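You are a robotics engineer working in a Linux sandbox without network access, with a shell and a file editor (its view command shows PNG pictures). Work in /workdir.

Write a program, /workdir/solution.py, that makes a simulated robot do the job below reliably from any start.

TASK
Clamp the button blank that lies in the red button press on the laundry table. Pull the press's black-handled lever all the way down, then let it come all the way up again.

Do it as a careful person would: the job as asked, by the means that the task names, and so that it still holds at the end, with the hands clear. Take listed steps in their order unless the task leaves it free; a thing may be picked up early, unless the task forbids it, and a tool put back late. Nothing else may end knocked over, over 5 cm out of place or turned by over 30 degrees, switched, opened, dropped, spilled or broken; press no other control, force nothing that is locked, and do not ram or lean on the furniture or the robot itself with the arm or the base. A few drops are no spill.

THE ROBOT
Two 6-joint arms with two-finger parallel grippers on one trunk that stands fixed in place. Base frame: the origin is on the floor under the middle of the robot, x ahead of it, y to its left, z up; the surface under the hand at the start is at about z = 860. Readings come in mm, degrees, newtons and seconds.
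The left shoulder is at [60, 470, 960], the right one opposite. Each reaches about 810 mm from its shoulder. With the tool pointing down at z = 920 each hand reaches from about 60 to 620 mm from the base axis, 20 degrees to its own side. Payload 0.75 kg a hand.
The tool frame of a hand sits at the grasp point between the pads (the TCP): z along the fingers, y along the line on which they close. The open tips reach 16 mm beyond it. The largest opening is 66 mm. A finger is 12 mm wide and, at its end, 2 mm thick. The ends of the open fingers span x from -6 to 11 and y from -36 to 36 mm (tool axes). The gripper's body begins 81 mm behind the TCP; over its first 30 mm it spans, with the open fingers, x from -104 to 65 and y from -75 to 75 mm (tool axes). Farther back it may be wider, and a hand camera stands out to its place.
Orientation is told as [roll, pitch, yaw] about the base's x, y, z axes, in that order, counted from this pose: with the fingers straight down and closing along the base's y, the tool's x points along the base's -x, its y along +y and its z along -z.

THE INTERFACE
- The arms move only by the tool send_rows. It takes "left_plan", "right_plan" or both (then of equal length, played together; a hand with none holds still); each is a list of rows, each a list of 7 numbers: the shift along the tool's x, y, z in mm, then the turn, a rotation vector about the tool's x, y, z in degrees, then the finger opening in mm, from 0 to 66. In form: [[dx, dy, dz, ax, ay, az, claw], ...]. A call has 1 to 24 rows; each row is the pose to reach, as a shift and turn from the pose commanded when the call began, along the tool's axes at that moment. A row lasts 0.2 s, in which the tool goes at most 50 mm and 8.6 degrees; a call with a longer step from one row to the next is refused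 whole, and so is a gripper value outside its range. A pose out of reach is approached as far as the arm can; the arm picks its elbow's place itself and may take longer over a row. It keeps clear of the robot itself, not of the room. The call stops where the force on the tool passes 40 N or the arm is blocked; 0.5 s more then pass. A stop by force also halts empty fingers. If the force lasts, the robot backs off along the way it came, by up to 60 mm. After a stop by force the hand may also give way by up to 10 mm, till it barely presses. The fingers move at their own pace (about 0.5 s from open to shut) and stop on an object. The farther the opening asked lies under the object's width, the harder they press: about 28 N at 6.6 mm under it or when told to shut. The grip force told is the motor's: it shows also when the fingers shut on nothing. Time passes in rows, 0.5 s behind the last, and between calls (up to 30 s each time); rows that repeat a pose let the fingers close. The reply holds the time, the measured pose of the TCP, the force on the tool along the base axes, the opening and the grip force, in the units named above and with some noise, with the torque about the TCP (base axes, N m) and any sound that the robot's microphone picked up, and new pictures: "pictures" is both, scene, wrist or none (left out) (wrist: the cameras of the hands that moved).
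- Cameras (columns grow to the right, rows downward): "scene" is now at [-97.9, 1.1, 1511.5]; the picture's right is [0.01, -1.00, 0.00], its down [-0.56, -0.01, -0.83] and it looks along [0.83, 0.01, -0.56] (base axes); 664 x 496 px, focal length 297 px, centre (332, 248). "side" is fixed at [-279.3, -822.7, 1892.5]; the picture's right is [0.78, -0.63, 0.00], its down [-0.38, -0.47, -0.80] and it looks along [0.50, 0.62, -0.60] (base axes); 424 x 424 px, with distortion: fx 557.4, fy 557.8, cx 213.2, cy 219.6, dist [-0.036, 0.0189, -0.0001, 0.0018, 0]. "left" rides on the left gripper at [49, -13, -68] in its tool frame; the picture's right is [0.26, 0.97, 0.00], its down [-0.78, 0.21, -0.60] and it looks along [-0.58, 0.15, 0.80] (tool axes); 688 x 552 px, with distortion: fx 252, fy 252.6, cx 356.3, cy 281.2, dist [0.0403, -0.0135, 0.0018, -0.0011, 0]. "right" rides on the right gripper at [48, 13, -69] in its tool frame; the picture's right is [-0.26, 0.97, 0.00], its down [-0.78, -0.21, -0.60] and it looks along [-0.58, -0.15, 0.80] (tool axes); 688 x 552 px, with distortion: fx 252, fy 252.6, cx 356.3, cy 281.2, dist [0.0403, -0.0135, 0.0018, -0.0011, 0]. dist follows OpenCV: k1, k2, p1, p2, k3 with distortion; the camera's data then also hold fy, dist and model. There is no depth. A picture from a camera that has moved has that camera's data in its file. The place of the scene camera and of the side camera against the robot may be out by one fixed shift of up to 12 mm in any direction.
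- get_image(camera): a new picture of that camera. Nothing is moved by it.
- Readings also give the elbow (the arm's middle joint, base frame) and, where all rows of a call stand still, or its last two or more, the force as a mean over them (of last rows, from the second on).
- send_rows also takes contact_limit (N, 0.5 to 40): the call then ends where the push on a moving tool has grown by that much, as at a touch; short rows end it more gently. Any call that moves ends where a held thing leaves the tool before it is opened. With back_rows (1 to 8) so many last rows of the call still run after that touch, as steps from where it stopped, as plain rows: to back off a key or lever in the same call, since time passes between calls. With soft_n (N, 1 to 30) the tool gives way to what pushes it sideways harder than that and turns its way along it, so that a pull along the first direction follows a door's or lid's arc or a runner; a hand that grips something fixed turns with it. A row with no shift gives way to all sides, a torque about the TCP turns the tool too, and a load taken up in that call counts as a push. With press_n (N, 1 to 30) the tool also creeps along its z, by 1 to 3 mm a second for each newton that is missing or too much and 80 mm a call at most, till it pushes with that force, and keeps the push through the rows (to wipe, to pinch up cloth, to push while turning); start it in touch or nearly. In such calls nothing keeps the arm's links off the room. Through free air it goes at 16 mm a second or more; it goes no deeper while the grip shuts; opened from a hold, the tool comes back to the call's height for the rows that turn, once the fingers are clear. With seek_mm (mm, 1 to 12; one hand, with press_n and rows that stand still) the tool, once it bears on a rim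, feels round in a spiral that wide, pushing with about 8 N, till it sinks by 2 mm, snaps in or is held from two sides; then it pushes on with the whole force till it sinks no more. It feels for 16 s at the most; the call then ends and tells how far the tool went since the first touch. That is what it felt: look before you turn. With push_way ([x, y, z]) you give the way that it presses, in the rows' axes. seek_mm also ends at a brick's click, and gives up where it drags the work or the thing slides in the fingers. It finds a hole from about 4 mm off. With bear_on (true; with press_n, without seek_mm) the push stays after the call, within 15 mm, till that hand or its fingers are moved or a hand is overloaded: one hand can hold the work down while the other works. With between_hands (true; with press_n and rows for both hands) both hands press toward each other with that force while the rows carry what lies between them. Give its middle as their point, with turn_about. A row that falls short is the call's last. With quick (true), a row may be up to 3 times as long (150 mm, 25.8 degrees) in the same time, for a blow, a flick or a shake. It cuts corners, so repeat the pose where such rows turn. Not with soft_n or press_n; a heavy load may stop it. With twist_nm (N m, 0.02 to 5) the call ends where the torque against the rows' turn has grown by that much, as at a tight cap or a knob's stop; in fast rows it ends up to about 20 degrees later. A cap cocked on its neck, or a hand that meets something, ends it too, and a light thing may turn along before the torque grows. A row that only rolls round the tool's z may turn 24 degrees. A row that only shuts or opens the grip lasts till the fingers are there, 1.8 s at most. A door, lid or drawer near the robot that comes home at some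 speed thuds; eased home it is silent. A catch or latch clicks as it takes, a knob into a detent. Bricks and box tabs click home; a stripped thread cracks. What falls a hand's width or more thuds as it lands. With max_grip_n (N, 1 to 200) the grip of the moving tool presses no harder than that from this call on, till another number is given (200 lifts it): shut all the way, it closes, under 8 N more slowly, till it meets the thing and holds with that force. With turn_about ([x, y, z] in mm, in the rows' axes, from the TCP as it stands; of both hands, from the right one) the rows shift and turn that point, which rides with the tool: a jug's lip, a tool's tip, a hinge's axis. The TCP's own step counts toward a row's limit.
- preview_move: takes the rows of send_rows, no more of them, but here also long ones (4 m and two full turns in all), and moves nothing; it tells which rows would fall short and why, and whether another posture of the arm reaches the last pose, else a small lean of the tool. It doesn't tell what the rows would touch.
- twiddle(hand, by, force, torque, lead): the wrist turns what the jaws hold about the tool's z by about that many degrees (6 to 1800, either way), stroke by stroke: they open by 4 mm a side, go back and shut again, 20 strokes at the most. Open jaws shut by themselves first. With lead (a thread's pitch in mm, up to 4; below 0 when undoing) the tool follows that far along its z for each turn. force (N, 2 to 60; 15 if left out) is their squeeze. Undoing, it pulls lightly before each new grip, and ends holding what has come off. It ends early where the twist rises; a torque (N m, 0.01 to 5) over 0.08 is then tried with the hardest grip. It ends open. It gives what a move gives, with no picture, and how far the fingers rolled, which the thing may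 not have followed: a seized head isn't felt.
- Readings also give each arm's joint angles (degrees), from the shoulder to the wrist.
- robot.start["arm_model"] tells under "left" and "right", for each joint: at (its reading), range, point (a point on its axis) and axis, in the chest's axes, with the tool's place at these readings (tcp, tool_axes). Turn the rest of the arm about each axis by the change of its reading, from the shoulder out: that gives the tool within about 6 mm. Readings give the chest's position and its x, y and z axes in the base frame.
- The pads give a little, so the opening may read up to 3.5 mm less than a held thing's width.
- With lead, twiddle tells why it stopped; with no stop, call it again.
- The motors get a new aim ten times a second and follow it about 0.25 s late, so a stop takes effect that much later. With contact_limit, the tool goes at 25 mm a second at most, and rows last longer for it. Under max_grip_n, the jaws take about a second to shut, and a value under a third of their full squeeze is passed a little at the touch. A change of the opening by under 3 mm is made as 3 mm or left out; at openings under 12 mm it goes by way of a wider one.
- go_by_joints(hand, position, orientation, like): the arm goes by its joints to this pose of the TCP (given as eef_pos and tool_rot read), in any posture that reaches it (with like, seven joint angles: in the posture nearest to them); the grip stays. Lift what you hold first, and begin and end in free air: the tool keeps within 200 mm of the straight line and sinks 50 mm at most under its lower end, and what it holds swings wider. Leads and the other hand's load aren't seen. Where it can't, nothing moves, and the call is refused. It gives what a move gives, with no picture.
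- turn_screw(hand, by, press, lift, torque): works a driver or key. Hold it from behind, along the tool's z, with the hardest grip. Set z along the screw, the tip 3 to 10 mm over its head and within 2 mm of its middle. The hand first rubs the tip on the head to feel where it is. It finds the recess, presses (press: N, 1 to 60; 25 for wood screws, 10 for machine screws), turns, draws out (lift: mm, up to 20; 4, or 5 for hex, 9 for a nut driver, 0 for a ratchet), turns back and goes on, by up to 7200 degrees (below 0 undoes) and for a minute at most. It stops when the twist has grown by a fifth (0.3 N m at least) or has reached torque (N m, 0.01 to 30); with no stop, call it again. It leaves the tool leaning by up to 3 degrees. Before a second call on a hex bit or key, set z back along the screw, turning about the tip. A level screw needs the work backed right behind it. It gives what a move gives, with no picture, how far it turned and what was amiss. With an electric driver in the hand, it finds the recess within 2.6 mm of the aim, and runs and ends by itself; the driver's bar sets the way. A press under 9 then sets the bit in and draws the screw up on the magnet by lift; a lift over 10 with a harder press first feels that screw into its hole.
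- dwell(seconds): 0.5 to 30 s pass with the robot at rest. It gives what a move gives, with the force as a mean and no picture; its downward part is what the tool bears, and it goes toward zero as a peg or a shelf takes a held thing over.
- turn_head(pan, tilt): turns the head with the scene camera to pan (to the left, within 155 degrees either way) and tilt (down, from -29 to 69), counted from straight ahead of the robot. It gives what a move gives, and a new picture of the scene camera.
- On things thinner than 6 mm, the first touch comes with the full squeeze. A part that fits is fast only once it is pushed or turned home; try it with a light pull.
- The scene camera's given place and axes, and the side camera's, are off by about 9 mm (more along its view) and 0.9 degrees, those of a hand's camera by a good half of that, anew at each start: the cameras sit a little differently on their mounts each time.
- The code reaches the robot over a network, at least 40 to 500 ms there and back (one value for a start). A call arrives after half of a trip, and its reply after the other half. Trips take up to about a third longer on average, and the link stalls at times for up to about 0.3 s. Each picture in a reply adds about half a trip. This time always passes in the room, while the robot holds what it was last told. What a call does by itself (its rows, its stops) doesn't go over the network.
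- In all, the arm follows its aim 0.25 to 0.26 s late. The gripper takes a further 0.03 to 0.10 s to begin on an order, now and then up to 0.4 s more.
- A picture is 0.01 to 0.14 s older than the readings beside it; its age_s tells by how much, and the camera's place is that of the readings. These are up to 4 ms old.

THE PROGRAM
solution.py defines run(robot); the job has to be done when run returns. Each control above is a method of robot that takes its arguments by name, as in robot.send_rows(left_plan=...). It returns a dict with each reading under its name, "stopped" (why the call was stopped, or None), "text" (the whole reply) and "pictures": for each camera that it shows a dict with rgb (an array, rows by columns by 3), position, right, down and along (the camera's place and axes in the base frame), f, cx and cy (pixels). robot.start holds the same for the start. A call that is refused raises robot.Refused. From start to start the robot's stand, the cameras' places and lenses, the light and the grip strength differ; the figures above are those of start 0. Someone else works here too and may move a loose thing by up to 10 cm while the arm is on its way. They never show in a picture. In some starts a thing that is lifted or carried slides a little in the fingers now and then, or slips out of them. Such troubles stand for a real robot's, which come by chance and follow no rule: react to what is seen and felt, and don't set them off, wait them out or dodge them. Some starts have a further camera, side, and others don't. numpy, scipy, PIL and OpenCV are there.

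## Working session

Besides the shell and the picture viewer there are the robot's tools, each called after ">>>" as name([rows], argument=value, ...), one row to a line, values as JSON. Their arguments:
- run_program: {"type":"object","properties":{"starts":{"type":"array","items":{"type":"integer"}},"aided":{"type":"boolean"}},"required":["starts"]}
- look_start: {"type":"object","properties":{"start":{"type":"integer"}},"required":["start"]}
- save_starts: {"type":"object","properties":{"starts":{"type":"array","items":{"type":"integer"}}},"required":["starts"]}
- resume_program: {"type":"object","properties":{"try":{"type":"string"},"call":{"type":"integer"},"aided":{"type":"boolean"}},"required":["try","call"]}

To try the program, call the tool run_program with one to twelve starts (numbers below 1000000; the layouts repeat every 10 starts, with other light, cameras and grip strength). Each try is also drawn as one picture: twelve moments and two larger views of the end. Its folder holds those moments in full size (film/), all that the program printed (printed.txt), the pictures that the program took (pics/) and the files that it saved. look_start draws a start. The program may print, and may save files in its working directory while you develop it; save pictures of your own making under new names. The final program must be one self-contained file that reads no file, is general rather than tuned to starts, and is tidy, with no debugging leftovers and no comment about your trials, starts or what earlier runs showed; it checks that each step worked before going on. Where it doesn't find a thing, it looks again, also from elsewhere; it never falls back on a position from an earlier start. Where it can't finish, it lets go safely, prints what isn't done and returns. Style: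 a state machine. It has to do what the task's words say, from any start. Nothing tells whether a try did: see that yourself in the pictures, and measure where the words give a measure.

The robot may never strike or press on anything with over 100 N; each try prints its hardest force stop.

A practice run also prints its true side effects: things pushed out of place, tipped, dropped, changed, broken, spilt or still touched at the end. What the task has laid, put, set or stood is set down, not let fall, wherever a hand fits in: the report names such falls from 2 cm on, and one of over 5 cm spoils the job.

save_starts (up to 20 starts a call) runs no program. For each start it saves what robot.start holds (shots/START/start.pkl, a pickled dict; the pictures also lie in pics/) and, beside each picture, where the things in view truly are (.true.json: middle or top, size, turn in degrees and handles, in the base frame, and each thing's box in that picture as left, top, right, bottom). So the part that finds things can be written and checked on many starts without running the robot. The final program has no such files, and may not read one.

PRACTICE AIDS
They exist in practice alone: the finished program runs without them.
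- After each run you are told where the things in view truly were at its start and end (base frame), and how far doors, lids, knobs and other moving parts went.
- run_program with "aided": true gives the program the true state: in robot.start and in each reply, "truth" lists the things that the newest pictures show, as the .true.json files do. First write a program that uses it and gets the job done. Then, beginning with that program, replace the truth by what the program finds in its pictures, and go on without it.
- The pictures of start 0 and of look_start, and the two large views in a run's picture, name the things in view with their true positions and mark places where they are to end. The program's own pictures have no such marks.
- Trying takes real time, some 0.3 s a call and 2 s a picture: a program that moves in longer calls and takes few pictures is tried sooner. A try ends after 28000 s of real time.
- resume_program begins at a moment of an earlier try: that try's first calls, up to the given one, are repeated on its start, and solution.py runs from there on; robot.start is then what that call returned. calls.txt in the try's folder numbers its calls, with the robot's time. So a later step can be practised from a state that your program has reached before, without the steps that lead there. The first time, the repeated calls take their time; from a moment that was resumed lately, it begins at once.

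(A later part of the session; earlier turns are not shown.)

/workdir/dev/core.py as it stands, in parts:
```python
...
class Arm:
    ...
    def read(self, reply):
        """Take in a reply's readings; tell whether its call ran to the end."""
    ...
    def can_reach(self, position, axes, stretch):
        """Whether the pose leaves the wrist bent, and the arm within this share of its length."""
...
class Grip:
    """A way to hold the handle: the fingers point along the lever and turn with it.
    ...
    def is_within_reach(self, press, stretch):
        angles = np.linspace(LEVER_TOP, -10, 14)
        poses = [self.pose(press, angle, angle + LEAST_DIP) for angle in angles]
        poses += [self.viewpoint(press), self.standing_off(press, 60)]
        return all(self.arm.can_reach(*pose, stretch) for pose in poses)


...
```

```bash
cd /workdir && sed -n 330,900p dev/core.py
```

```text
# --------------------------------------------------------------------- moving

FINGERS_DOWN = np.diag([-1.0, 1.0, -1.0])
OPEN, SHUT = 66.0, 0.0
MAX_ROWS = 24


class Arm:
    """One arm. Its moves are relative, so they start from wherever it has come to rest."""

    def __init__(self, robot, hand):
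        self.robot, self.hand = robot, hand
        self.side = 1 if hand == "left" else -1
        model = robot.start["arm_model"][hand]
        joints = np.array(model["point"])
        chest = np.array(robot.start["chest position"])
        self.shoulder = chest + joints[1] @ np.array(robot.start["chest axes"])
        self.upper_arm, self.forearm, self.hand_length = np.linalg.norm(
            np.diff([joints[1], joints[3], joints[5], model["tcp"]], axis=0), axis=1)
        self.posture = list(robot.start[f"{hand}_joint angles"])
        self.rest = self.shoulder + (240, 0, 200)
        self.camera_shift, self.camera_certainty = np.zeros(3), 0.75
        self.read(robot.start)
        self.aim_axes = self.axes

    def read(self, reply):
        """Take in a reply's readings; tell whether its call ran to the end."""
        self.position = np.array(reply[f"{self.hand}_eef_pos"], float)
        rotation = Rotation.from_euler("xyz", reply[f"{self.hand}_tool_rot"], degrees=True)
        self.axes = rotation.as_matrix() @ FINGERS_DOWN
        self.force = np.array(reply[f"{self.hand}_ft_force"], float)
        self.width = reply[f"{self.hand}_width"]
        if reply["stopped"]:
            self.aim_axes = self.axes
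        return not reply["stopped"]

    def can_reach(self, position, axes, stretch):
        """Whether the pose leaves the wrist bent, and the arm within this share of its length."""
        to_wrist = position - self.hand_length * axes[:, 2] - self.shoulder
        span = np.linalg.norm(to_wrist)
        if not 0.35 < span / (self.upper_arm + self.forearm) < stretch:
            return False
        level = np.cross(Z, to_wrist) / np.linalg.norm(to_wrist[:2])
        cosine = (self.forearm ** 2 + span ** 2 - self.upper_arm ** 2) / (2 * self.forearm * span)
        forearm = turn(level, np.degrees(np.arccos(cosine))) @ to_wrist / span
        return forearm @ axes[:, 2] < np.cos(np.radians(15))

    def follow(self, poses, openings):
        """Move as from the first of the poses through the others, a row for each, and settle."""
        rows = [*zip(poses[1:], np.broadcast_to(openings, len(poses) - 1))]
        rows += rows[-1:]
        start, start_axes = poses[0]
        for first in range(0, len(rows), MAX_ROWS):
            plan = []
            for (position, axes), opening in rows[first:first + MAX_ROWS]:
                shift, swing = position - start, axes @ start_axes.T
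                plan.append([*(shift @ self.aim_axes).tolist(),
                             *(rotation_vector(swing) @ self.aim_axes).tolist(), float(opening)])
            reply = self.robot.send_rows(**{f"{self.hand}_plan": plan})
            self.aim_axes = swing @ self.aim_axes
            start, start_axes = position, axes
            if not self.read(reply):
                return False
        return True

    def move_to(self, position, axes, step=15.0):
        """Move the open hand along a straight line."""
        shift, swing = position - self.position, rotation_vector(axes @ self.axes.T)
        count = int(max(np.linalg.norm(shift) / step, np.linalg.norm(swing) / 5)) + 1
        return self.follow([(self.position + share * shift, turn(swing, share) @ self.axes)
                            for share in np.linspace(0, 1, count + 1)], OPEN)

    def back_off(self, distance):
        return self.move_to(self.position - distance * self.axes[:, 2], self.axes, step=10.0)

    def set_fingers(self, openings):
        return self.follow([(self.position, self.axes)] * (len(openings) + 1), openings)

    def travel_to(self, position, axes):
        """Make a long move through free air."""
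        orientation = Rotation.from_matrix(axes @ FINGERS_DOWN).as_euler("xyz", degrees=True)
        try:
            reply = self.robot.go_by_joints(hand=self.hand, position=position.tolist(),
                                            orientation=orientation.tolist(), like=self.posture)
        except self.robot.Refused:
            return self.move_to(position, axes, step=30.0)
        self.aim_axes = axes
        return self.read(reply)

    def park(self):
        return (np.linalg.norm(self.position - self.rest) < 40
                or self.travel_to(self.rest, FINGERS_DOWN))

    def look(self, expected):
        """Fit the press to a new picture from the open hand, in step with the arm's readings."""
        view = View(self.robot.get_image(camera=self.hand)["pictures"][self.hand])
        shift, certainty = mount_error(view, self.position, self.axes)
        if certainty > self.camera_certainty:
            self.camera_shift, self.camera_certainty = shift, certainty
        view.position = view.position + self.axes @ self.camera_shift
        return find_press(view, self.position, 4.0, expected)


GRIP_DEPTH = 2.0    # the TCP lies this far past the middle of the handle
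LEAST_DIP = 12.0    # a flatter hand would put the gripper's body on the table


@dataclass
class Grip:
    """A way to hold the handle: the fingers point along the lever and turn with it.

    They lean in from the arm's own side by `lean`, and dip by `top_dip` at most.
    """
    arm: Arm
    lean: float
    top_dip: float

    def pose(self, press, angle, dip):
        """The tool's pose at a lever angle; below 0 the arc goes on straight down."""
        level = np.column_stack([self.arm.side * Y, self.arm.side * Z, X])
        axes = (press.axes @ turn(Y, np.clip(dip, LEAST_DIP, self.top_dip))
                @ turn(Z, -self.arm.side * self.lean) @ level)
        handle = replace(press, lever=max(angle, 0)).handle
        overshoot = np.radians(min(angle, 0)) * LEVER_LENGTH * Z
        return handle + overshoot + GRIP_DEPTH * axes[:, 2], axes

    def standing_off(self, press, back, aside=0.0):
        position, axes = self.pose(press, press.lever, press.lever + LEAST_DIP)
        return position - back * axes[:, 2] + self.arm.side * aside * press.axes @ Y, axes

    def viewpoint(self, press):
        """A pose from which the hand camera sees the whole press past the fingers."""
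        return self.standing_off(press, 130, aside=50)

    def is_within_reach(self, press, stretch):
        angles = np.linspace(LEVER_TOP, -10, 14)
        poses = [self.pose(press, angle, angle + LEAST_DIP) for angle in angles]
        poses += [self.viewpoint(press), self.standing_off(press, 60)]
        return all(self.arm.can_reach(*pose, stretch) for pose in poses)


def choose_grip(arms, press):
    """The squarest grip that one of the arms can carry through the whole stroke, or None.

    A well bent elbow comes first: in a straight arm the joints' friction reads as a large force.
    """
    nearest_first = sorted(arms, key=lambda arm: np.linalg.norm(press.handle - arm.shoulder))
    options = product((0.93, 0.975), (52, 45), (15, 25, 5, 35, -10), nearest_first)
    for stretch, top_dip, lean, arm in options:
        grip = Grip(arm, lean, top_dip)
        if grip.is_within_reach(press, stretch):
            return grip
    return None


HELD_WIDTH = (14.0, 34.0)   # finger openings that mean the handle is held
LOADED_LAG = 14.0           # degrees by which the soft arm trails its aim at the lower stop
GIVE_PER_NEWTON = 0.25      # mm by which a push yields to a sideways force


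class Stroke:
    """The lever's way down and up in the hand's grip."""

    def __init__(self, grip, press):
        self.grip, self.arm, self.press = grip, grip.arm, press
        self.reading_error = press.lever_angle(self.arm.position) - press.lever
        self.aim, self.dip, self.give = press.lever, press.lever + LEAST_DIP, np.zeros(3)

    @property
    def is_held(self):
        return HELD_WIDTH[0] < self.arm.width < HELD_WIDTH[1]

    @property
    def angle(self):
        """The lever's angle by the arm's readings."""
        return self.press.lever_angle(self.arm.position) - self.reading_error

    def swing(self, aim, dip, give):
        """Go along the arc, shifted by `give`; tell whether the handle got there still held."""
        count = int(abs(aim - self.aim) / 2) + 2
        way = map(self.grip.pose, [self.press] * count,
                  np.linspace(self.aim, aim, count), np.linspace(self.dip, dip, count))
        poses = [(position + shift, axes)
                 for (position, axes), shift in zip(way, np.linspace(self.give, give, count))]
        if not self.arm.follow(poses, SHUT):
            self.aim, self.dip = self.angle, self.angle + LEAST_DIP
            return False
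        self.aim, self.dip, self.give = aim, dip, give
        return self.is_held

    def lower(self, degrees, yielding=False):
        """Aim lower, and turn the hand with the lever so that the fingers don't pry on it."""
        aim = self.aim - degrees
        lag = np.interp(aim, (0, LEVER_TOP), (LOADED_LAG, 0))
        give = self.give + yielding * GIVE_PER_NEWTON * self.arm.force * (1, 1, 0)
        return self.swing(aim, aim + lag + LEAST_DIP, give)

    def rise_to(self, angle):
        """Take the push off the lever, then go up with it."""
        return (self.is_held and self.swing(self.angle, self.angle + LEAST_DIP, self.give)
                and self.swing(angle, angle + LEAST_DIP, np.zeros(3)))


# -------------------------------------------------------------------- the job

HEAD_VIEWS = ((0, 42), (25, 42), (-25, 42), (0, 58), (45, 35), (-45, 35))
AIM_TOLERANCE = (9.0, 8.0, 5.0)    # of the handle between the fingers, in tool axes
PULL_STEP, PUSH_STEP = 14.0, 1.5   # degrees for each call: along the arc, onto the lower stop
STOP_TOLERANCE = 4.5               # degrees by which a stop may be seen or felt out of place
FIRM_PUSH = 32.0                   # one more push would set off the robot's own force stop
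MAX_SETBACKS = 6


class State(Enum):
    SURVEY = auto()
    TAKE_POSITION = auto()
    CHECK = auto()
    APPROACH = auto()
    GRASP = auto()
    PULL = auto()
    PRESS_HOME = auto()
    EASE_UP = auto()
    LET_GO = auto()
    STEP_BACK = auto()
    WITHDRAW = auto()
    DONE = auto()


class Job:
    """The state machine. Each state has a method of its name that returns the next state."""

    def __init__(self, robot):
        self.robot = robot
        self.arms = [Arm(robot, "left"), Arm(robot, "right")]
        self.press = self.grip = self.stroke = None
        self.release_angle = LEVER_TOP - 5      # the spring does the rest
        self.clamped = self.lever_is_up = False
        self.setbacks = 0

    def run(self):
        state = State.SURVEY
        while state is not State.DONE:
            if self.setbacks > MAX_SETBACKS and state in (State.SURVEY, State.TAKE_POSITION):
                state = State.WITHDRAW
            try:
                state = getattr(self, state.name.lower())()
            except self.robot.Refused as refusal:
                state = self.after_refusal(state, refusal)
        if not self.clamped:
            print("Not done: the lever was not pulled all the way down; the blank is not clamped.")
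        elif not self.lever_is_up:
            print("Not done: the blank is clamped, but the lever was not seen back at the top.")
        else:
            print("Done: the blank is clamped and the lever is all the way up again.")

    # Helpers

    @property
    def arm(self):
        return self.grip.arm

    def setback(self, what, next_state):
        self.setbacks += 1
        print(f"Setback: {what}.")
        return next_state

    def after_refusal(self, state, refusal):
        """Leave the lever by the safest way that is still open."""
        way_out = {State.APPROACH: State.STEP_BACK, State.GRASP: State.LET_GO,
                   State.PULL: State.EASE_UP, State.PRESS_HOME: State.EASE_UP,
                   State.EASE_UP: State.LET_GO, State.LET_GO: State.STEP_BACK,
                   State.STEP_BACK: State.DONE, State.WITHDRAW: State.DONE}
        return self.setback(f"a call was refused ({refusal})", way_out.get(state, State.SURVEY))

    def room_pictures(self):
        """Pictures of the table from the head and the side, with the arms out of the way."""
        if not self.setbacks:
            yield self.robot.start["pictures"]["scene"]
        for arm in self.arms:
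            arm.park()
        for pan, tilt in HEAD_VIEWS:
            yield self.robot.turn_head(pan=pan, tilt=tilt)["pictures"]["scene"]
        if "side" in self.robot.start["pictures"]:
            yield self.robot.get_image(camera="side")["pictures"]["side"]

    def look_from_hand(self):
        """Update the press's pose; return how far its handle has moved, or None if unseen."""
        fit = self.arm.look(self.press)
        if fit is None:
            return None
        before, self.press = self.press, fit.press
        return np.linalg.norm(self.press.handle - before.handle)

    # States

    def survey(self):
        for picture in self.room_pictures():
            view = View(picture)
            fit = find_press(view, view.position, 1.0)
            if fit is not None:
                self.press = fit.press
                return State.TAKE_POSITION
        return self.setback("the press is not in sight", State.SURVEY)

    def take_position(self):
        grip = choose_grip(self.arms, self.press)
        if grip is None:
            return self.setback("the lever is out of reach", State.SURVEY)
        self.grip = grip
        if not all(arm.park() for arm in self.arms if arm is not self.arm):
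            return self.setback("the idle arm was stopped", State.SURVEY)
        if not self.arm.travel_to(*grip.viewpoint(self.press)):
            return self.setback("the arm was stopped on its way", State.SURVEY)
        return State.CHECK

    def check(self):
        """Look at the press from the viewpoint and decide what is left to do."""
        moved = self.look_from_hand()
        if moved is None:
            return self.setback("the hand camera doesn't show the press", State.SURVEY)
        self.lever_is_up = self.press.lever > LEVER_TOP - STOP_TOLERANCE
        if (self.clamped and self.lever_is_up) or self.setbacks > MAX_SETBACKS:
            return State.WITHDRAW
        grip = choose_grip([self.arm], self.press)
        if moved > 60 or grip is None:
            return self.setback("the press stands elsewhere than expected", State.TAKE_POSITION)
        self.grip = grip
        if self.clamped:
            self.release_angle = LEVER_TOP
            return self.setback("the lever has not come all the way up", State.APPROACH)
        return State.APPROACH

    def approach(self):
        for back in (60, 0, 0, 0, 0):
            if not self.arm.move_to(*self.grip.standing_off(self.press, back), step=10.0):
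                return self.setback("the hand met something", State.STEP_BACK)
            moved = self.look_from_hand()
            if moved is None or moved > 20:
                return self.setback("the press is no longer where it was", State.STEP_BACK)
            miss = (self.grip.standing_off(self.press, 0)[0] - self.arm.position) @ self.arm.axes
            if np.all(np.abs(miss) < AIM_TOLERANCE):
                return State.GRASP
        return self.setback("the fingers didn't come round the handle", State.STEP_BACK)

    def grasp(self):
        self.lever_is_up = False
        shut = self.arm.set_fingers([SHUT] * 3)
        self.stroke = Stroke(self.grip, self.press)
        if not (shut and self.stroke.is_held):
            return self.setback("the fingers missed the handle", State.LET_GO)
        return State.EASE_UP if self.clamped else State.PULL

    def pull(self):
        while self.stroke.aim > 0:
            if not self.stroke.lower(min(PULL_STEP, self.stroke.aim)):
                return self.setback("the pull was cut short", State.EASE_UP)
        return State.PRESS_HOME

    def press_home(self):
        """Push on in small steps until the lever no longer follows."""
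        stalls = 0
        while self.stroke.aim > -2 * LOADED_LAG:
            before = self.stroke.angle
            if not self.stroke.lower(PUSH_STEP, yielding=True):
                return self.setback("the push was cut short", State.EASE_UP)
            stalls = stalls + 1 if before - self.stroke.angle < PUSH_STEP / 4 else 0
            needed = 1 if np.linalg.norm(self.arm.force) > FIRM_PUSH else 2
            if stalls >= needed and self.stroke.angle < STOP_TOLERANCE:
                self.clamped = True
                return State.EASE_UP
        return self.setback("the lever didn't come to its stop", State.EASE_UP)

    def ease_up(self):
        if not self.stroke.rise_to(self.release_angle):
            return self.setback("the lever could not be eased up", State.LET_GO)
        return State.LET_GO

    def let_go(self):
        """Open slowly, so that the lever rises with the upper finger, and follow it to the top."""
        near_top = self.stroke and self.stroke.is_held and self.stroke.angle > LEVER_TOP - 12
        self.arm.set_fingers(np.linspace(self.arm.width, OPEN, 10)[1:])
        if near_top:
            self.arm.move_to(*self.grip.standing_off(replace(self.press, lever=LEVER_TOP), 0), step=6.0)
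        return State.STEP_BACK

    def step_back(self):
        if not (self.arm.back_off(70) and self.arm.move_to(*self.grip.viewpoint(self.press))):
            return self.setback("the hand was stopped on its way back", State.CHECK)
        return State.CHECK

    def withdraw(self):
        for arm in self.arms:
            if not arm.park():
                print(f"The {arm.hand} arm was stopped on the way to its rest place.")
        return State.DONE


def run(robot):
    Job(robot).run()
```

```bash
cd /workdir && cat dev/faults.py && cat dev/logwrap.py && cat dev/sum.py && cat dev/t_geom.py && ls runs
```

```text
# ---- fault injection (practice only)
_MODES = {(10.2, 36.4): 'far_survey', (11.5, 30.6): 'far_survey2', (-16.8, 37.3): 'moved_late', (9.0, 43.6): 'slip', (-2.3, 45.1): 'no_scene', (-7.9, 32.3): 'miss', (13.1, 32.8): 'refused', (-18.9, 36.2): 'not_up', (-9.3, 33.8): 'blind', (-14.2, 48.3): 'none'}
_run2 = run
def run(robot):
    key = min(_MODES, key=lambda k: np.abs(np.subtract(k, robot.start["head pan, tilt"])).sum())
    mode = _MODES[key]; print("MODE", mode); n = {}
    def first(k):
        n[k] = n.get(k, 0) + 1
        return n[k] == 1
    def patch(cls, name, f):
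        old = getattr(cls, name)
        setattr(cls, name, lambda self, *a, **k: f(self, lambda: old(self, *a, **k), *a))
    if mode.startswith("far_survey"):
        def f(j, go):
            r = go()
            if first("s"): j.press.origin = j.press.origin + ((-70, 70, 0) if mode[-1] == "2" else (20, -95, 0))
            return r
        patch(Job, "survey", f)
    if mode == "moved_late":
        def f(j, go):
            if first("a"): j.press.origin = j.press.origin + (-50, 60, 0)
            return go()
        patch(Job, "approach", f)
    if mode == "slip":
        def f(s, go, *a):
            if s.aim < 30 and first("l"):
                p, R = s.arm.position, s.arm.axes
                s.arm.follow([(p - d * R[:, 2], R) for d in (0, 0, 20, 40, 60, 80, 80)], 40)
            return go()
        patch(Stroke, "lower", f)
    if mode in ("no_scene", "blind"):
        def f(v, go, pic):
            if mode == "blind" or pic["rgb"].shape[1] == 664: pic["rgb"] = pic["rgb"][..., [1, 1, 1]]
            return go()
        patch(View, "__init__", f)
    if mode == "miss":
        def f(j, go):
            if first("g"): j.arm.back_off(40)
            return go()
        patch(Job, "grasp", f)
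    if mode == "refused":
        class R:
            def __getattr__(s, name):
                if name == "go_by_joints":
                    def g(**k): raise robot.Refused("test")
                    return g
                return getattr(robot, name)
        return _run2(R())
    if mode == "not_up":
        def f(j, go):
            r = go()
            if j.clamped and first("u"): j.press.lever = 50.4
            return r
        patch(Job, "look_from_hand", f)
    _run2(robot)


# ---- practice logging (not part of the solution)
import pickle as _pk
_LOG = []
_run = run
class _Spy:
    def __init__(s, r): s._r = r
    def __getattr__(s, n):
        a = getattr(s._r, n)
        if n in ("start", "Refused") or not callable(a): return a
        def f(**k):
            o = a(**k)
            _LOG.append(("call", _STATE[0], n, k, {x: y for x, y in o.items() if x != "pictures"}))
            return o
        return f
_STATE = [None]
_JOB = [None]
def _wrap(name):
    m = getattr(Job, name)
    def f(self):
        _STATE[0] = name; _JOB[0] = self
        return m(self)
    setattr(Job, name, f)
for _s in State:
    if _s is not State.DONE: _wrap(_s.name.lower())
_look = Arm.look
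def _l(self, expected):
    fit = _look(self, expected)
    _LOG.append(("look", _STATE[0], self.hand, None if fit is None else (fit.state.copy(), fit.press.handle, [fit.support(n) for n in ("plate", "handle", "bar", "blank")]), self.camera_shift.copy(), self.camera_certainty, self.position.copy(), self.axes.copy()))
    return fit
Arm.look = _l
_swing = Stroke.swing
def _sw(self, *a, **k):
    r = _swing(self, *a, **k)
    _LOG.append(("swing", _STATE[0], self.aim, self.angle, self.give[0], self.give[1]))
    return r
Stroke.swing = _sw
def run(robot):
    try: _run(_Spy(robot))
    finally: _pk.dump(_LOG, open("log.pkl", "wb"))
import sys,glob,pickle,numpy as np
sys.path.insert(0,'dev')
from base import rot
np.set_printoptions(precision=1,suppress=True,linewidth=220)
for run in [r for p in sys.argv[1:] for r in sorted(glob.glob(f'runs/{p}*'))]:
    L=pickle.load(open(f'{run}/log.pkl','rb'))
    looks=[e for e in L if e[0]=='look'];hand=looks[0][2]
    C=[e for e in L if e[0]=='call' and hand+'_eef_pos' in e[4]]
    F=lambda st:max([np.linalg.norm(e[4][hand+'_ft_force']) for e in C if e[1] in st] or [0])
    ph=[e for e in C if e[1]=='press_home'];sw=[e for e in L if e[0]=='swing' and e[1]=='press_home']
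    ok=[e[3] for e in looks if e[3] is not None];sup=np.array([x[2] for x in ok]).min(0)
    out=f'{run[5:]:14s} {hand[0]} looks {len(ok)}/{len(looks)} sup {sup[0]:.2f} {sup[1]:.2f} cert {looks[0][5]:.2f} F appr {F(("approach",)):.0f} pull {F(("pull",)):.0f} push {F(("press_home",)):.0f} up {F(("ease_up","let_go")):.0f}'
    if ph:
        R=rot(ph[-1][4][hand+'_tool_rot']);tr=-np.diff([e[3] for e in sw])
        w=[e[4][hand+'_width'] for e in C if e[1] in('pull','press_home','ease_up')]
        out+=f' dip {np.degrees(np.arctan2(-R[2,2],R[0,2])):.1f} tilt {ok[0][0][6]:.1f} aim {sw[-1][2]:.1f} felt {sw[-1][3]:.1f} travel {tr[-4:]} w {min(w)}-{max(w)} top {ok[-1][0][4]:.1f} slid {np.linalg.norm(ok[-1][1]-ok[0][1]):.0f}'
    print(out)
import sys,pickle,numpy as np
sys.path.insert(0,'dev')
import core as C, base as B, kin as K
np.set_printoptions(precision=1,suppress=True,linewidth=200)
class R: start=pickle.load(open('shots/0/start.pkl','rb'))
arms=[C.Arm(R,'left'),C.Arm(R,'right')]
print([(a.shoulder,a.upper_arm,a.forearm,a.hand_length) for a in arms])
for a in arms:
    g=C.Grip(a,15,52);p=C.Press(np.array([535,40,860.]),0)
    for ang in (55,20,0):
        pos,ax=g.pose(p,ang,ang);print(a.hand,ang,pos,np.abs(ax-B.tool(a.hand,min(ang+12,52),15)).max())
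for o in ([535,40],[585,-10],[535,-10]):
    for d in ((0,0),(20,0),(0,20),(0,-20),(100,0),(-100,0),(0,100),(0,-100),(70,70),(70,-70),(-70,70),(-70,-70)):
      out=[]
      for yaw in (0,-20,20):
        p=C.Press(np.array([*np.add(o,d),860.]),yaw);g=C.choose_grip(arms,p)
        if g is None: out.append('NONE');continue
        q=[59*g.arm.side*(1),20,0,60,-30,70,-30];worst=0;marg=999;jump=0
        poses=[g.viewpoint(p),g.standing_off(p,60)]+[g.pose(p,x,x) for x in np.linspace(55,-10,14)]
        q=[59 if g.arm.side>0 else -59,20,0,60,0,70,0]
        best=None
        for q0 in ([59,20,0,60,-30,70,-30],[-59,20,0,60,30,70,30],[59,20,0,60,30,70,30],[-59,20,0,60,-30,70,-30]):
            qq,e=K.ik(g.arm.hand,*poses[0],q0)
            dd=e*100+np.abs(qq-np.array(g.arm.posture)).sum()
            if best is None or dd<best[0]:best=(dd,qq)
        q=best[1]
        for i,(pos,ax) in enumerate(poses):
            q2,e=K.ik(g.arm.hand,pos,ax,q);worst=max(worst,e)
            if i>2:jump=max(jump,np.abs(q2-q).max())
            q=q2
            rg=np.array(K.AM[g.arm.hand]['range']);m=np.minimum(q-rg[:,0],rg[:,1]-q);m[2]=999;marg=min(marg,m.min())
        out.append(f'{g.arm.hand[0]} l{g.lean} d{g.top_dip} e{worst:.1f} m{marg:.0f} j{jump:.0f}')
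      print(o,d,' | '.join(out))
002_start0
003_start0
003_start1
003_start2
003_start3
004_start0
004_start2
007_start1
007_start10
007_start11
007_start12
007_start4
007_start5
007_start6
007_start7
007_start8
007_start9
008_start2
009_start13
009_start14
009_start15
009_start16
009_start17
009_start18
009_start19
009_start20
010_start13
010_start15
010_start17
011_start21
011_start22
011_start23
011_start24
011_start25
011_start26
011_start27
011_start28
012_start1
012_start10
012_start11
012_start31
012_start34
012_start37
012_start4
012_start41
012_start44
012_start7
013_start11
013_start17
013_start21
013_start31
013_start41
013_start7
```

```bash
cd /workdir && python dev/sum.py 010 011 012 013
```

```text
010_start13    l looks 4/4 sup 1.00 0.92 cert 0.89 F appr 20 pull 26 push 34 up 23 dip 4.6 tilt 3.3 aim -16.5 felt 0.2 travel [ 1.2  0.4 -0.   0. ] w 19.8-23.8 top 55.2 slid 2
010_start15    r looks 4/4 sup 0.73 0.87 cert 0.97 F appr 19 pull 26 push 31 up 21 dip 5.3 tilt -3.4 aim -16.5 felt -3.0 travel [1.6 1.2 0.  0. ] w 19.3-20.2 top 53.7 slid 20
010_start17    r looks 4/4 sup 1.00 0.88 cert 0.99 F appr 27 pull 31 push 30 up 29 dip 4.8 tilt -0.3 aim -18.0 felt -1.5 travel [1.5 0.7 0.  0. ] w 20.0-21.8 top 55.2 slid 6
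011_start21    r looks 4/4 sup 1.00 0.90 cert 0.99 F appr 28 pull 32 push 31 up 30 dip 6.5 tilt 1.5 aim -16.5 felt 0.6 travel [ 1.3  0.4 -0.   0. ] w 20.0-21.3 top 55.4 slid 7
011_start22    r looks 4/4 sup 1.00 0.88 cert 0.95 F appr 25 pull 27 push 29 up 28 dip 7.0 tilt 1.6 aim -16.5 felt -1.0 travel [1.7 0.5 0.  0. ] w 20.0-20.7 top 55.1 slid 4
011_start23    l looks 4/4 sup 0.96 0.97 cert 0.87 F appr 21 pull 27 push 32 up 21 dip 7.1 tilt 2.9 aim -15.0 felt 0.3 travel [1.8 0.6 0.1 0.1] w 20.2-21.4 top 55.2 slid 5
011_start24    r looks 4/4 sup 0.73 0.88 cert 1.00 F appr 23 pull 28 push 31 up 25 dip 6.6 tilt -2.6 aim -16.5 felt 0.0 travel [ 1.6  1.5  0.2 -0. ] w 20.0-20.3 top 53.6 slid 18
011_start25    r looks 4/4 sup 0.73 0.90 cert 0.96 F appr 17 pull 22 push 25 up 22 dip 8.3 tilt 2.1 aim -15.0 felt -2.8 travel [1.5 1.1 0.1 0. ] w 20.0-20.6 top 53.7 slid 10
011_start26    l looks 4/4 sup 1.00 0.85 cert 0.84 F appr 20 pull 28 push 30 up 22 dip 7.6 tilt 1.8 aim -15.0 felt -2.3 travel [1.6 1.5 0.1 0. ] w 20.1-21.1 top 55.8 slid 7
011_start27    r looks 4/4 sup 1.00 0.93 cert 1.00 F appr 28 pull 29 push 28 up 29 dip 7.3 tilt -0.6 aim -16.5 felt -1.6 travel [1.6 1.2 0.  0. ] w 19.5-20.3 top 55.3 slid 6
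011_start28    r looks 4/4 sup 1.00 0.87 cert 0.99 F appr 23 pull 27 push 26 up 26 dip 8.6 tilt 2.5 aim -16.5 felt -5.3 travel [1.5 1.5 0.  0.1] w 19.8-20.9 top 55.5 slid 6
012_start1     r looks 5/5 sup 1.00 0.95 cert 0.98 F appr 27 pull 32 push 31 up 30 dip 6.4 tilt 0.8 aim -16.5 felt 0.9 travel [ 1.5  0.5  0.  -0. ] w 20.3-21.5 top 55.2 slid 7
012_start10    l looks 4/4 sup 0.96 0.97 cert 0.96 F appr 21 pull 28 push 28 up 23 dip 7.9 tilt 3.7 aim -15.0 felt -2.1 travel [1.5 1.6 0.3 0.1] w 20.2-21.6 top 55.5 slid 6
012_start11    r looks 4/4 sup 1.00 0.85 cert 0.99 F appr 27 pull 34 push 32 up 31 dip 1.8 tilt 2.4 aim -16.5 felt 0.5 travel [ 1.6  1.1 -0.  -0. ] w 19.4-27.8 top 55.4 slid 12
012_start31    r looks 4/4 sup 1.00 0.92 cert 0.94 F appr 28 pull 34 push 33 up 29 dip 6.3 tilt 2.2 aim -16.5 felt 0.2 travel [ 1.3  1.5  0.8 -0. ] w 20.3-21.4 top 55.3 slid 7
012_start34    r looks 7/7 sup 0.96 0.93 cert 0.97 F appr 24 pull 26 push 28 up 25 dip 7.3 tilt -1.8 aim -15.0 felt 1.0 travel [ 1.2  1.8 -0.  -0. ] w 20.1-20.4 top 55.1 slid 5
012_start37    r looks 4/4 sup 1.00 0.88 cert 0.99 F appr 29 pull 24 push 27 up 28 dip 7.3 tilt -0.5 aim -15.0 felt -1.5 travel [1.8 1.2 0.3 0. ] w 20.1-20.7 top 54.8 slid 3
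012_start4     l looks 5/5 sup 1.00 0.93 cert 0.89 F appr 9 pull 7 push 5 up 4 dip 91.0 tilt -1.1 aim -16.5 felt 0.8 travel [ 1.4  0.8 -0.  -0. ] w 65.9-65.9 top 55.3 slid 16
012_start41    r looks 6/6 sup 0.83 0.90 cert 0.99 F appr 28 pull 33 push 30 up 30 dip 6.7 tilt 2.1 aim -16.5 felt 0.9 travel [ 1.2  1.6 -0.  -0. ] w 20.5-20.8 top 53.8 slid 3Traceback (most recent call last):
  File "/workdir/dev/sum.py", line 7, in <module>
    looks=[e for e in L if e[0]=='look'];hand=looks[0][2]
                                              ~~~~~^^^
IndexError: list index out of range
```

```bash
cd /workdir && python dev/t_geom.py
```

```text
[(array([ 60. , 470. , 960.1]), np.float64(305.8098919263404), np.float64(299.97458225656385), np.float64(199.70585870224235)), (array([  60. , -470. ,  960.1]), np.float64(305.894916597187), np.float64(299.9737821877105), np.float64(199.7053078914028))]
left 55 [ 435.8   39.5 1078.8] 2.220446049250313e-16
left 20 [372.4  39.5 996.2] 0.18789912090753624
left 0 [361.9  39.5 936.6] 4.440892098500626e-16
right 55 [ 435.8   40.5 1078.8] 2.220446049250313e-16
right 20 [372.4  40.5 996.2] 0.18789912090753624
right 0 [361.9  40.5 936.6] 4.440892098500626e-16
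[535, 40] (0, 0) l l15 d52 e0.0 m38 j12 | l l15 d52 e0.0 m24 j36 | r l15 d52 e0.0 m36 j26
[535, 40] (20, 0) l l15 d52 e0.0 m37 j12 | l l5 d52 e0.0 m40 j21 | l l35 d52 e0.0 m29 j11
[535, 40] (0, 20) l l15 d52 e0.0 m40 j12 | l l5 d52 e0.0 m40 j21 | l l25 d52 e0.0 m28 j8
[535, 40] (0, -20) l l15 d52 e0.0 m36 j11 | l l15 d52 e0.0 m27 j32 | r l15 d52 e0.0 m33 j27
[535, 40] (100, 0) l l25 d45 e0.0 m35 j23 | l l35 d52 e92.5 m0 j24 | l l35 d52 e0.0 m24 j12
[535, 40] (-100, 0) l l15 d52 e0.0 m40 j9 | l l15 d52 e0.0 m38 j20 | r l15 d52 e0.0 m44 j17
[535, 40] (0, 100) l l15 d52 e0.0 m46 j15 | l l5 d52 e0.0 m28 j29 | l l15 d52 e0.0 m35 j8
[535, 40] (0, -100) r l15 d52 e0.0 m40 j12 | r l25 d52 e0.0 m28 j8 | r l5 d52 e0.0 m40 j21
[535, 40] (70, 70) l l15 d52 e0.0 m42 j17 | l l25 d52 e101.5 m0 j34 | l l25 d52 e0.0 m32 j11
[535, 40] (70, -70) r l25 d52 e0.0 m36 j21 | r l35 d45 e0.0 m25 j12 | r l5 d52 e0.0 m35 j25
[535, 40] (-70, 70) l l15 d52 e0.0 m47 j11 | l l5 d52 e0.0 m31 j18 | l l15 d52 e0.0 m33 j7
[535, 40] (-70, -70) r l15 d52 e0.0 m38 j10 | l l15 d52 e0.0 m44 j19 | r l15 d52 e0.0 m39 j23
[585, -10] (0, 0) r l25 d52 e0.0 m35 j18 | l l5 d45 e0.0 m39 j21 | r l5 d52 e0.0 m41 j22
[585, -10] (20, 0) l l35 d52 e0.0 m31 j33 | l l35 d52 e89.9 m0 j31 | r l35 d52 e92.8 m0 j29
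[585, -10] (0, 20) l l25 d52 e0.0 m35 j18 | l l5 d52 e0.0 m41 j22 | r l5 d45 e0.0 m39 j21
[585, -10] (0, -20) r l25 d52 e0.0 m37 j20 | r l35 d52 e0.0 m26 j11 | r l5 d52 e0.0 m38 j23
[585, -10] (100, 0) NONE | NONE | r l35 d45 e78.8 m0 j21
[585, -10] (-100, 0) r l15 d52 e0.0 m36 j10 | l l15 d52 e0.0 m39 j23 | r l15 d52 e0.0 m37 j24
[585, -10] (0, 100) l l15 d52 e0.0 m41 j15 | l l5 d52 e0.0 m28 j30 | l l25 d52 e0.0 m30 j10
[585, -10] (0, -100) r l15 d52 e0.0 m43 j16 | r l15 d52 e0.0 m29 j8 | r l5 d52 e0.0 m24 j33
[585, -10] (70, 70) l l25 d45 e0.0 m35 j27 | l l35 d52 e92.0 m0 j21 | l l35 d52 e0.0 m26 j14
[585, -10] (70, -70) r l25 d52 e0.0 m31 j30 | r l35 d45 e0.0 m28 j15 | r l35 d52 e94.5 m0 j20
[585, -10] (-70, 70) l l15 d52 e0.0 m41 j11 | l l15 d52 e0.0 m25 j36 | r l15 d52 e0.0 m39 j22
[585, -10] (-70, -70) r l15 d52 e0.0 m43 j12 | r l15 d52 e0.0 m27 j7 | r l5 d52 e0.0 m40 j21
[535, -10] (0, 0) r l15 d52 e0.0 m34 j11 | l l15 d52 e0.0 m32 j28 | r l15 d52 e0.0 m29 j30
[535, -10] (20, 0) r l15 d52 e0.0 m34 j12 | l l15 d52 e0.0 m29 j32 | r l15 d52 e0.0 m26 j34
[535, -10] (0, 20) l l15 d52 e0.0 m34 j11 | l l15 d52 e0.0 m29 j30 | r l15 d52 e0.0 m31 j28
[535, -10] (0, -20) r l15 d52 e0.0 m37 j11 | l l15 d52 e0.0 m34 j26 | r l15 d52 e0.0 m26 j34
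[535, -10] (100, 0) r l25 d52 e0.0 m32 j21 | l l35 d45 e85.1 m0 j26 | r l35 d45 e88.2 m0 j26
[535, -10] (-100, 0) r l15 d52 e0.0 m36 j9 | l l15 d52 e0.0 m47 j18 | r l15 d52 e0.0 m45 j19
[535, -10] (0, 100) l l15 d52 e0.0 m43 j13 | l l5 d52 e0.0 m36 j23 | l l15 d52 e0.0 m28 j7
[535, -10] (0, -100) r l15 d52 e0.0 m45 j14 | r l15 d52 e0.0 m31 j7 | r l5 d52 e0.0 m33 j25
[535, -10] (70, 70) l l15 d52 e0.0 m37 j15 | l l5 d52 e0.0 m30 j29 | l l35 d52 e0.0 m29 j13
[535, -10] (70, -70) r l15 d52 e0.0 m39 j16 | r l25 d52 e0.0 m28 j10 | r l5 d52 e0.0 m27 j32
[535, -10] (-70, 70) l l15 d52 e0.0 m42 j10 | l l15 d52 e0.0 m35 j26 | l l15 d52 e0.0 m25 j6
[535, -10] (-70, -70) r l15 d52 e0.0 m44 j10 | r l15 d52 e0.0 m28 j6 | r l15 d52 e0.0 m32 j28
```

```bash
cd /workdir && cp dev/core.py dev/core_013.py && python - <<'EOF'
import re
s=open('dev/core.py').read()
def rep(a,b):
    global s
    assert s.count(a)==1,(a,s.count(a))
    s=s.replace(a,b)
rep('''    def can_reach(self, position, axes, stretch):
        """Whether the pose leaves the wrist bent, and the arm within this share of its length."""
''','''    def can_reach(self, position, axes):
        """Whether the pose leaves both the elbow and the wrist bent."""
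''')
rep("< span / (self.upper_arm + self.forearm) < stretch:","< span / (self.upper_arm + self.forearm) < 0.97:")
rep("def is_within_reach(self, press, stretch):","def is_within_reach(self, press):")
rep("self.arm.can_reach(*pose, stretch)","self.arm.can_reach(*pose)")
rep('''    """The squarest grip that one of the arms can carry through the whole stroke, or None.

    A well bent elbow comes first: in a straight arm the joints' friction reads as a large force.
    """
''','''    """The squarest grip that one of the arms can carry through the whole stroke, or None."""
''')
rep('''    options = product((0.93, 0.975), (52, 45), (15, 25, 5, 35, -10), nearest_first)
    for stretch, top_dip, lean, arm in options:
        grip = Grip(arm, lean, top_dip)
        if grip.is_within_reach(press, stretch):
''','''    for lean, top_dip, arm in product((15, 25, 5, 35, -10, 45), (52, 45), nearest_first):
        grip = Grip(arm, lean, top_dip)
        if grip.is_within_reach(press):
''')
open('dev/core.py','w').write(s)
EOF
diff dev/core_013.py dev/core.py; python dev/t_geom.py | tail -36; cat dev/core.py dev/logwrap.py dev/faults.py > solution.py
```

```text
367,368c367,368
<     def can_reach(self, position, axes, stretch):
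<         """Whether the pose leaves the wrist bent, and the arm within this share of its length."""
---
>     def can_reach(self, position, axes):
>         """Whether the pose leaves both the elbow and the wrist bent."""
371c371
<         if not 0.35 < span / (self.upper_arm + self.forearm) < stretch:
---
>         if not 0.35 < span / (self.upper_arm + self.forearm) < 0.97:
465c465
<     def is_within_reach(self, press, stretch):
---
>     def is_within_reach(self, press):
469c469
<         return all(self.arm.can_reach(*pose, stretch) for pose in poses)
---
>         return all(self.arm.can_reach(*pose) for pose in poses)
473,476c473
<     """The squarest grip that one of the arms can carry through the whole stroke, or None.
< 
<     A well bent elbow comes first: in a straight arm the joints' friction reads as a large force.
<     """
---
>     """The squarest grip that one of the arms can carry through the whole stroke, or None."""
478,479c475
<     options = product((0.93, 0.975), (52, 45), (15, 25, 5, 35, -10), nearest_first)
<     for stretch, top_dip, lean, arm in options:
---
>     for lean, top_dip, arm in product((15, 25, 5, 35, -10, 45), (52, 45), nearest_first):
481c477
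<         if grip.is_within_reach(press, stretch):
---
>         if grip.is_within_reach(press):
[535, 40] (0, 0) l l15 d52 e0.0 m38 j12 | l l15 d52 e0.0 m24 j36 | r l15 d52 e0.0 m36 j26
[535, 40] (20, 0) l l15 d52 e0.0 m37 j12 | l l5 d52 e0.0 m40 j21 | r l15 d52 e0.0 m33 j29
[535, 40] (0, 20) l l15 d52 e0.0 m40 j12 | l l5 d52 e0.0 m40 j21 | l l15 d52 e0.0 m24 j7
[535, 40] (0, -20) l l15 d52 e0.0 m36 j11 | l l15 d52 e0.0 m27 j32 | r l15 d52 e0.0 m33 j27
[535, 40] (100, 0) l l15 d52 e0.0 m33 j15 | l l5 d52 e0.0 m30 j30 | l l35 d52 e0.0 m24 j12
[535, 40] (-100, 0) l l15 d52 e0.0 m40 j9 | l l15 d52 e0.0 m38 j20 | l l15 d52 e0.0 m23 j6
[535, 40] (0, 100) l l15 d52 e0.0 m46 j15 | l l5 d52 e0.0 m28 j29 | l l15 d52 e0.0 m35 j8
[535, 40] (0, -100) r l15 d52 e0.0 m40 j12 | r l15 d52 e0.0 m24 j7 | r l5 d52 e0.0 m40 j21
[535, 40] (70, 70) l l15 d52 e0.0 m42 j17 | l l25 d52 e101.5 m0 j34 | l l15 d52 e0.0 m28 j8
[535, 40] (70, -70) r l15 d52 e0.0 m34 j14 | l l5 d45 e0.0 m35 j21 | r l5 d52 e0.0 m35 j25
[535, 40] (-70, 70) l l15 d52 e0.0 m47 j11 | l l5 d52 e0.0 m31 j18 | l l15 d52 e0.0 m33 j7
[535, 40] (-70, -70) r l15 d52 e0.0 m38 j10 | l l15 d52 e0.0 m44 j19 | r l15 d52 e0.0 m39 j23
[585, -10] (0, 0) r l15 d52 e0.0 m32 j12 | l l5 d52 e0.0 m38 j21 | r l5 d52 e0.0 m41 j22
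[585, -10] (20, 0) r l15 d45 e0.0 m31 j13 | l l5 d52 e0.0 m34 j22 | r l5 d52 e0.0 m38 j24
[585, -10] (0, 20) l l15 d52 e0.0 m32 j12 | l l5 d52 e0.0 m41 j22 | r l5 d52 e0.0 m38 j21
[585, -10] (0, -20) r l15 d52 e0.0 m35 j13 | l l15 d52 e0.0 m28 j35 | r l5 d52 e0.0 m38 j23
[585, -10] (100, 0) NONE | NONE | NONE
[585, -10] (-100, 0) r l15 d52 e0.0 m36 j10 | l l15 d52 e0.0 m39 j23 | r l15 d52 e0.0 m37 j24
[585, -10] (0, 100) l l15 d52 e0.0 m41 j15 | l l5 d52 e0.0 m28 j30 | l l15 d52 e0.0 m26 j8
[585, -10] (0, -100) r l15 d52 e0.0 m43 j16 | r l15 d52 e0.0 m29 j8 | r l5 d52 e0.0 m24 j33
[585, -10] (70, 70) l l15 d52 e0.0 m33 j17 | l l5 d52 e0.0 m25 j36 | l l35 d52 e0.0 m26 j14
[585, -10] (70, -70) r l15 d52 e0.0 m36 j18 | r l25 d45 e0.0 m25 j11 | r l35 d52 e94.5 m0 j20
[585, -10] (-70, 70) l l15 d52 e0.0 m41 j11 | l l15 d52 e0.0 m25 j36 | l l15 d52 e0.0 m24 j7
[585, -10] (-70, -70) r l15 d52 e0.0 m43 j12 | r l15 d52 e0.0 m27 j7 | r l5 d52 e0.0 m40 j21
[535, -10] (0, 0) r l15 d52 e0.0 m34 j11 | l l15 d52 e0.0 m32 j28 | r l15 d52 e0.0 m29 j30
[535, -10] (20, 0) r l15 d52 e0.0 m34 j12 | l l15 d52 e0.0 m29 j32 | r l15 d52 e0.0 m26 j34
[535, -10] (0, 20) l l15 d52 e0.0 m34 j11 | l l15 d52 e0.0 m29 j30 | r l15 d52 e0.0 m31 j28
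[535, -10] (0, -20) r l15 d52 e0.0 m37 j11 | l l15 d52 e0.0 m34 j26 | r l15 d52 e0.0 m26 j34
[535, -10] (100, 0) r l25 d52 e0.0 m32 j21 | l l5 d45 e0.0 m33 j24 | r l5 d45 e0.0 m35 j26
[535, -10] (-100, 0) r l15 d52 e0.0 m36 j9 | l l15 d52 e0.0 m47 j18 | r l15 d52 e0.0 m45 j19
[535, -10] (0, 100) l l15 d52 e0.0 m43 j13 | l l5 d52 e0.0 m36 j23 | l l15 d52 e0.0 m28 j7
[535, -10] (0, -100) r l15 d52 e0.0 m45 j14 | r l15 d52 e0.0 m31 j7 | r l5 d52 e0.0 m33 j25
[535, -10] (70, 70) l l15 d52 e0.0 m37 j15 | l l5 d52 e0.0 m30 j29 | r l15 d45 e0.0 m30 j33
[535, -10] (70, -70) r l15 d52 e0.0 m39 j16 | r l15 d45 e0.0 m23 j8 | r l5 d52 e0.0 m27 j32
[535, -10] (-70, 70) l l15 d52 e0.0 m42 j10 | l l15 d52 e0.0 m35 j26 | l l15 d52 e0.0 m25 j6
[535, -10] (-70, -70) r l15 d52 e0.0 m44 j10 | r l15 d52 e0.0 m28 j6 | r l15 d52 e0.0 m32 j28
```

>>> run_program(starts=[11,41], aided=true)

```text
start 11: the program ran to its end; ended at 62 s after 32 calls; force stops 0; side effects: none; picture: runs/014_start11/film.png
truly, at the start (base frame, mm): button press lever middle [519.0, -10.0, 1026.0], turned to -55.0 degrees (shut -55.0, open 0.0)
truly, at the end (base frame, mm): button press lever middle [508.0, -14.0, 1026.0], turned to -55.0 degrees (shut -55.0, open 0.0)
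truly, parts that move: button press lever turns from -55 (shut) to 0 (open) degrees: -55 at the start, -55 to 0 on the way, -55 at the end; bobbin winder slider slides from 0 (shut) to 30 (open) mm: 0 at the start, 0 to 0 on the way, 0 at the end; sewing machine handwheel turns from 0 (shut) to 360 (open) degrees: 0 at the start, 0 to 0 on the way, 0 at the end
MODE slip
Done: the blank is clamped and the lever is all the way up again.

start 41: the program ran to its end; ended at 85 s after 43 calls; force stops 0; side effects: none; picture: runs/014_start41/film.png
truly, at the start (base frame, mm): button press lever middle [519.0, -10.0, 1026.0], turned to -55.0 degrees (shut -55.0, open 0.0)
truly, at the end (base frame, mm): button press lever middle [515.0, -12.0, 1026.0], turned to -55.0 degrees (shut -55.0, open 0.0)
truly, parts that move: button press lever turns from -55 (shut) to 0 (open) degrees: -55 at the start, -55 to 0 on the way, -55 at the end; bobbin winder slider slides from 0 (shut) to 30 (open) mm: 0 at the start, 0 to 0 on the way, 0 at the end; sewing machine handwheel turns from 0 (shut) to 360 (open) degrees: 0 at the start, 0 to 0 on the way, 0 at the end
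MODE not_up
Setback: the lever has not come all the way up.
Done: the blank is clamped and the lever is all the way up again.
```

```bash
cd /workdir && python dev/an3.py runs/014_start11 2>&1 | cut -c1-220 | head -80; cat runs/014_start11/calls.txt | cut -c1-200 | head -40
```

```text
Traceback (most recent call last):
  File "/workdir/dev/an3.py", line 6, in <module>
    L=pickle.load(open(f'runs/{run}/log.pkl','rb'))
                  ~~~~^^^^^^^^^^^^^^^^^^^^^^^^^^^^
FileNotFoundError: [Errno 2] No such file or directory: 'runs/runs/014_start11/log.pkl'
1 2.6 s go_by_joints
2 2.9 s get_image
3 6.2 s send_rows
4 6.5 s get_image
5 9.1 s send_rows
6 9.4 s get_image
7 11.7 s send_rows
8 14.3 s send_rows
9 16.9 s send_rows
10 19.8 s send_rows
11 22.4 s send_rows
12 24.8 s send_rows
13 26.0 s send_rows
14 27.2 s send_rows
15 28.4 s send_rows
16 29.6 s send_rows
17 30.8 s send_rows
18 32.0 s send_rows
19 33.2 s send_rows
20 34.4 s send_rows
21 35.6 s send_rows
22 36.8 s send_rows
23 38.0 s send_rows
24 40.8 s send_rows
25 46.5 s send_rows
26 47.7 s send_rows
27 52.2 s send_rows
28 54.0 s send_rows
29 56.6 s send_rows
30 59.2 s send_rows
31 59.5 s get_image
32 62.0 s go_by_joints
```

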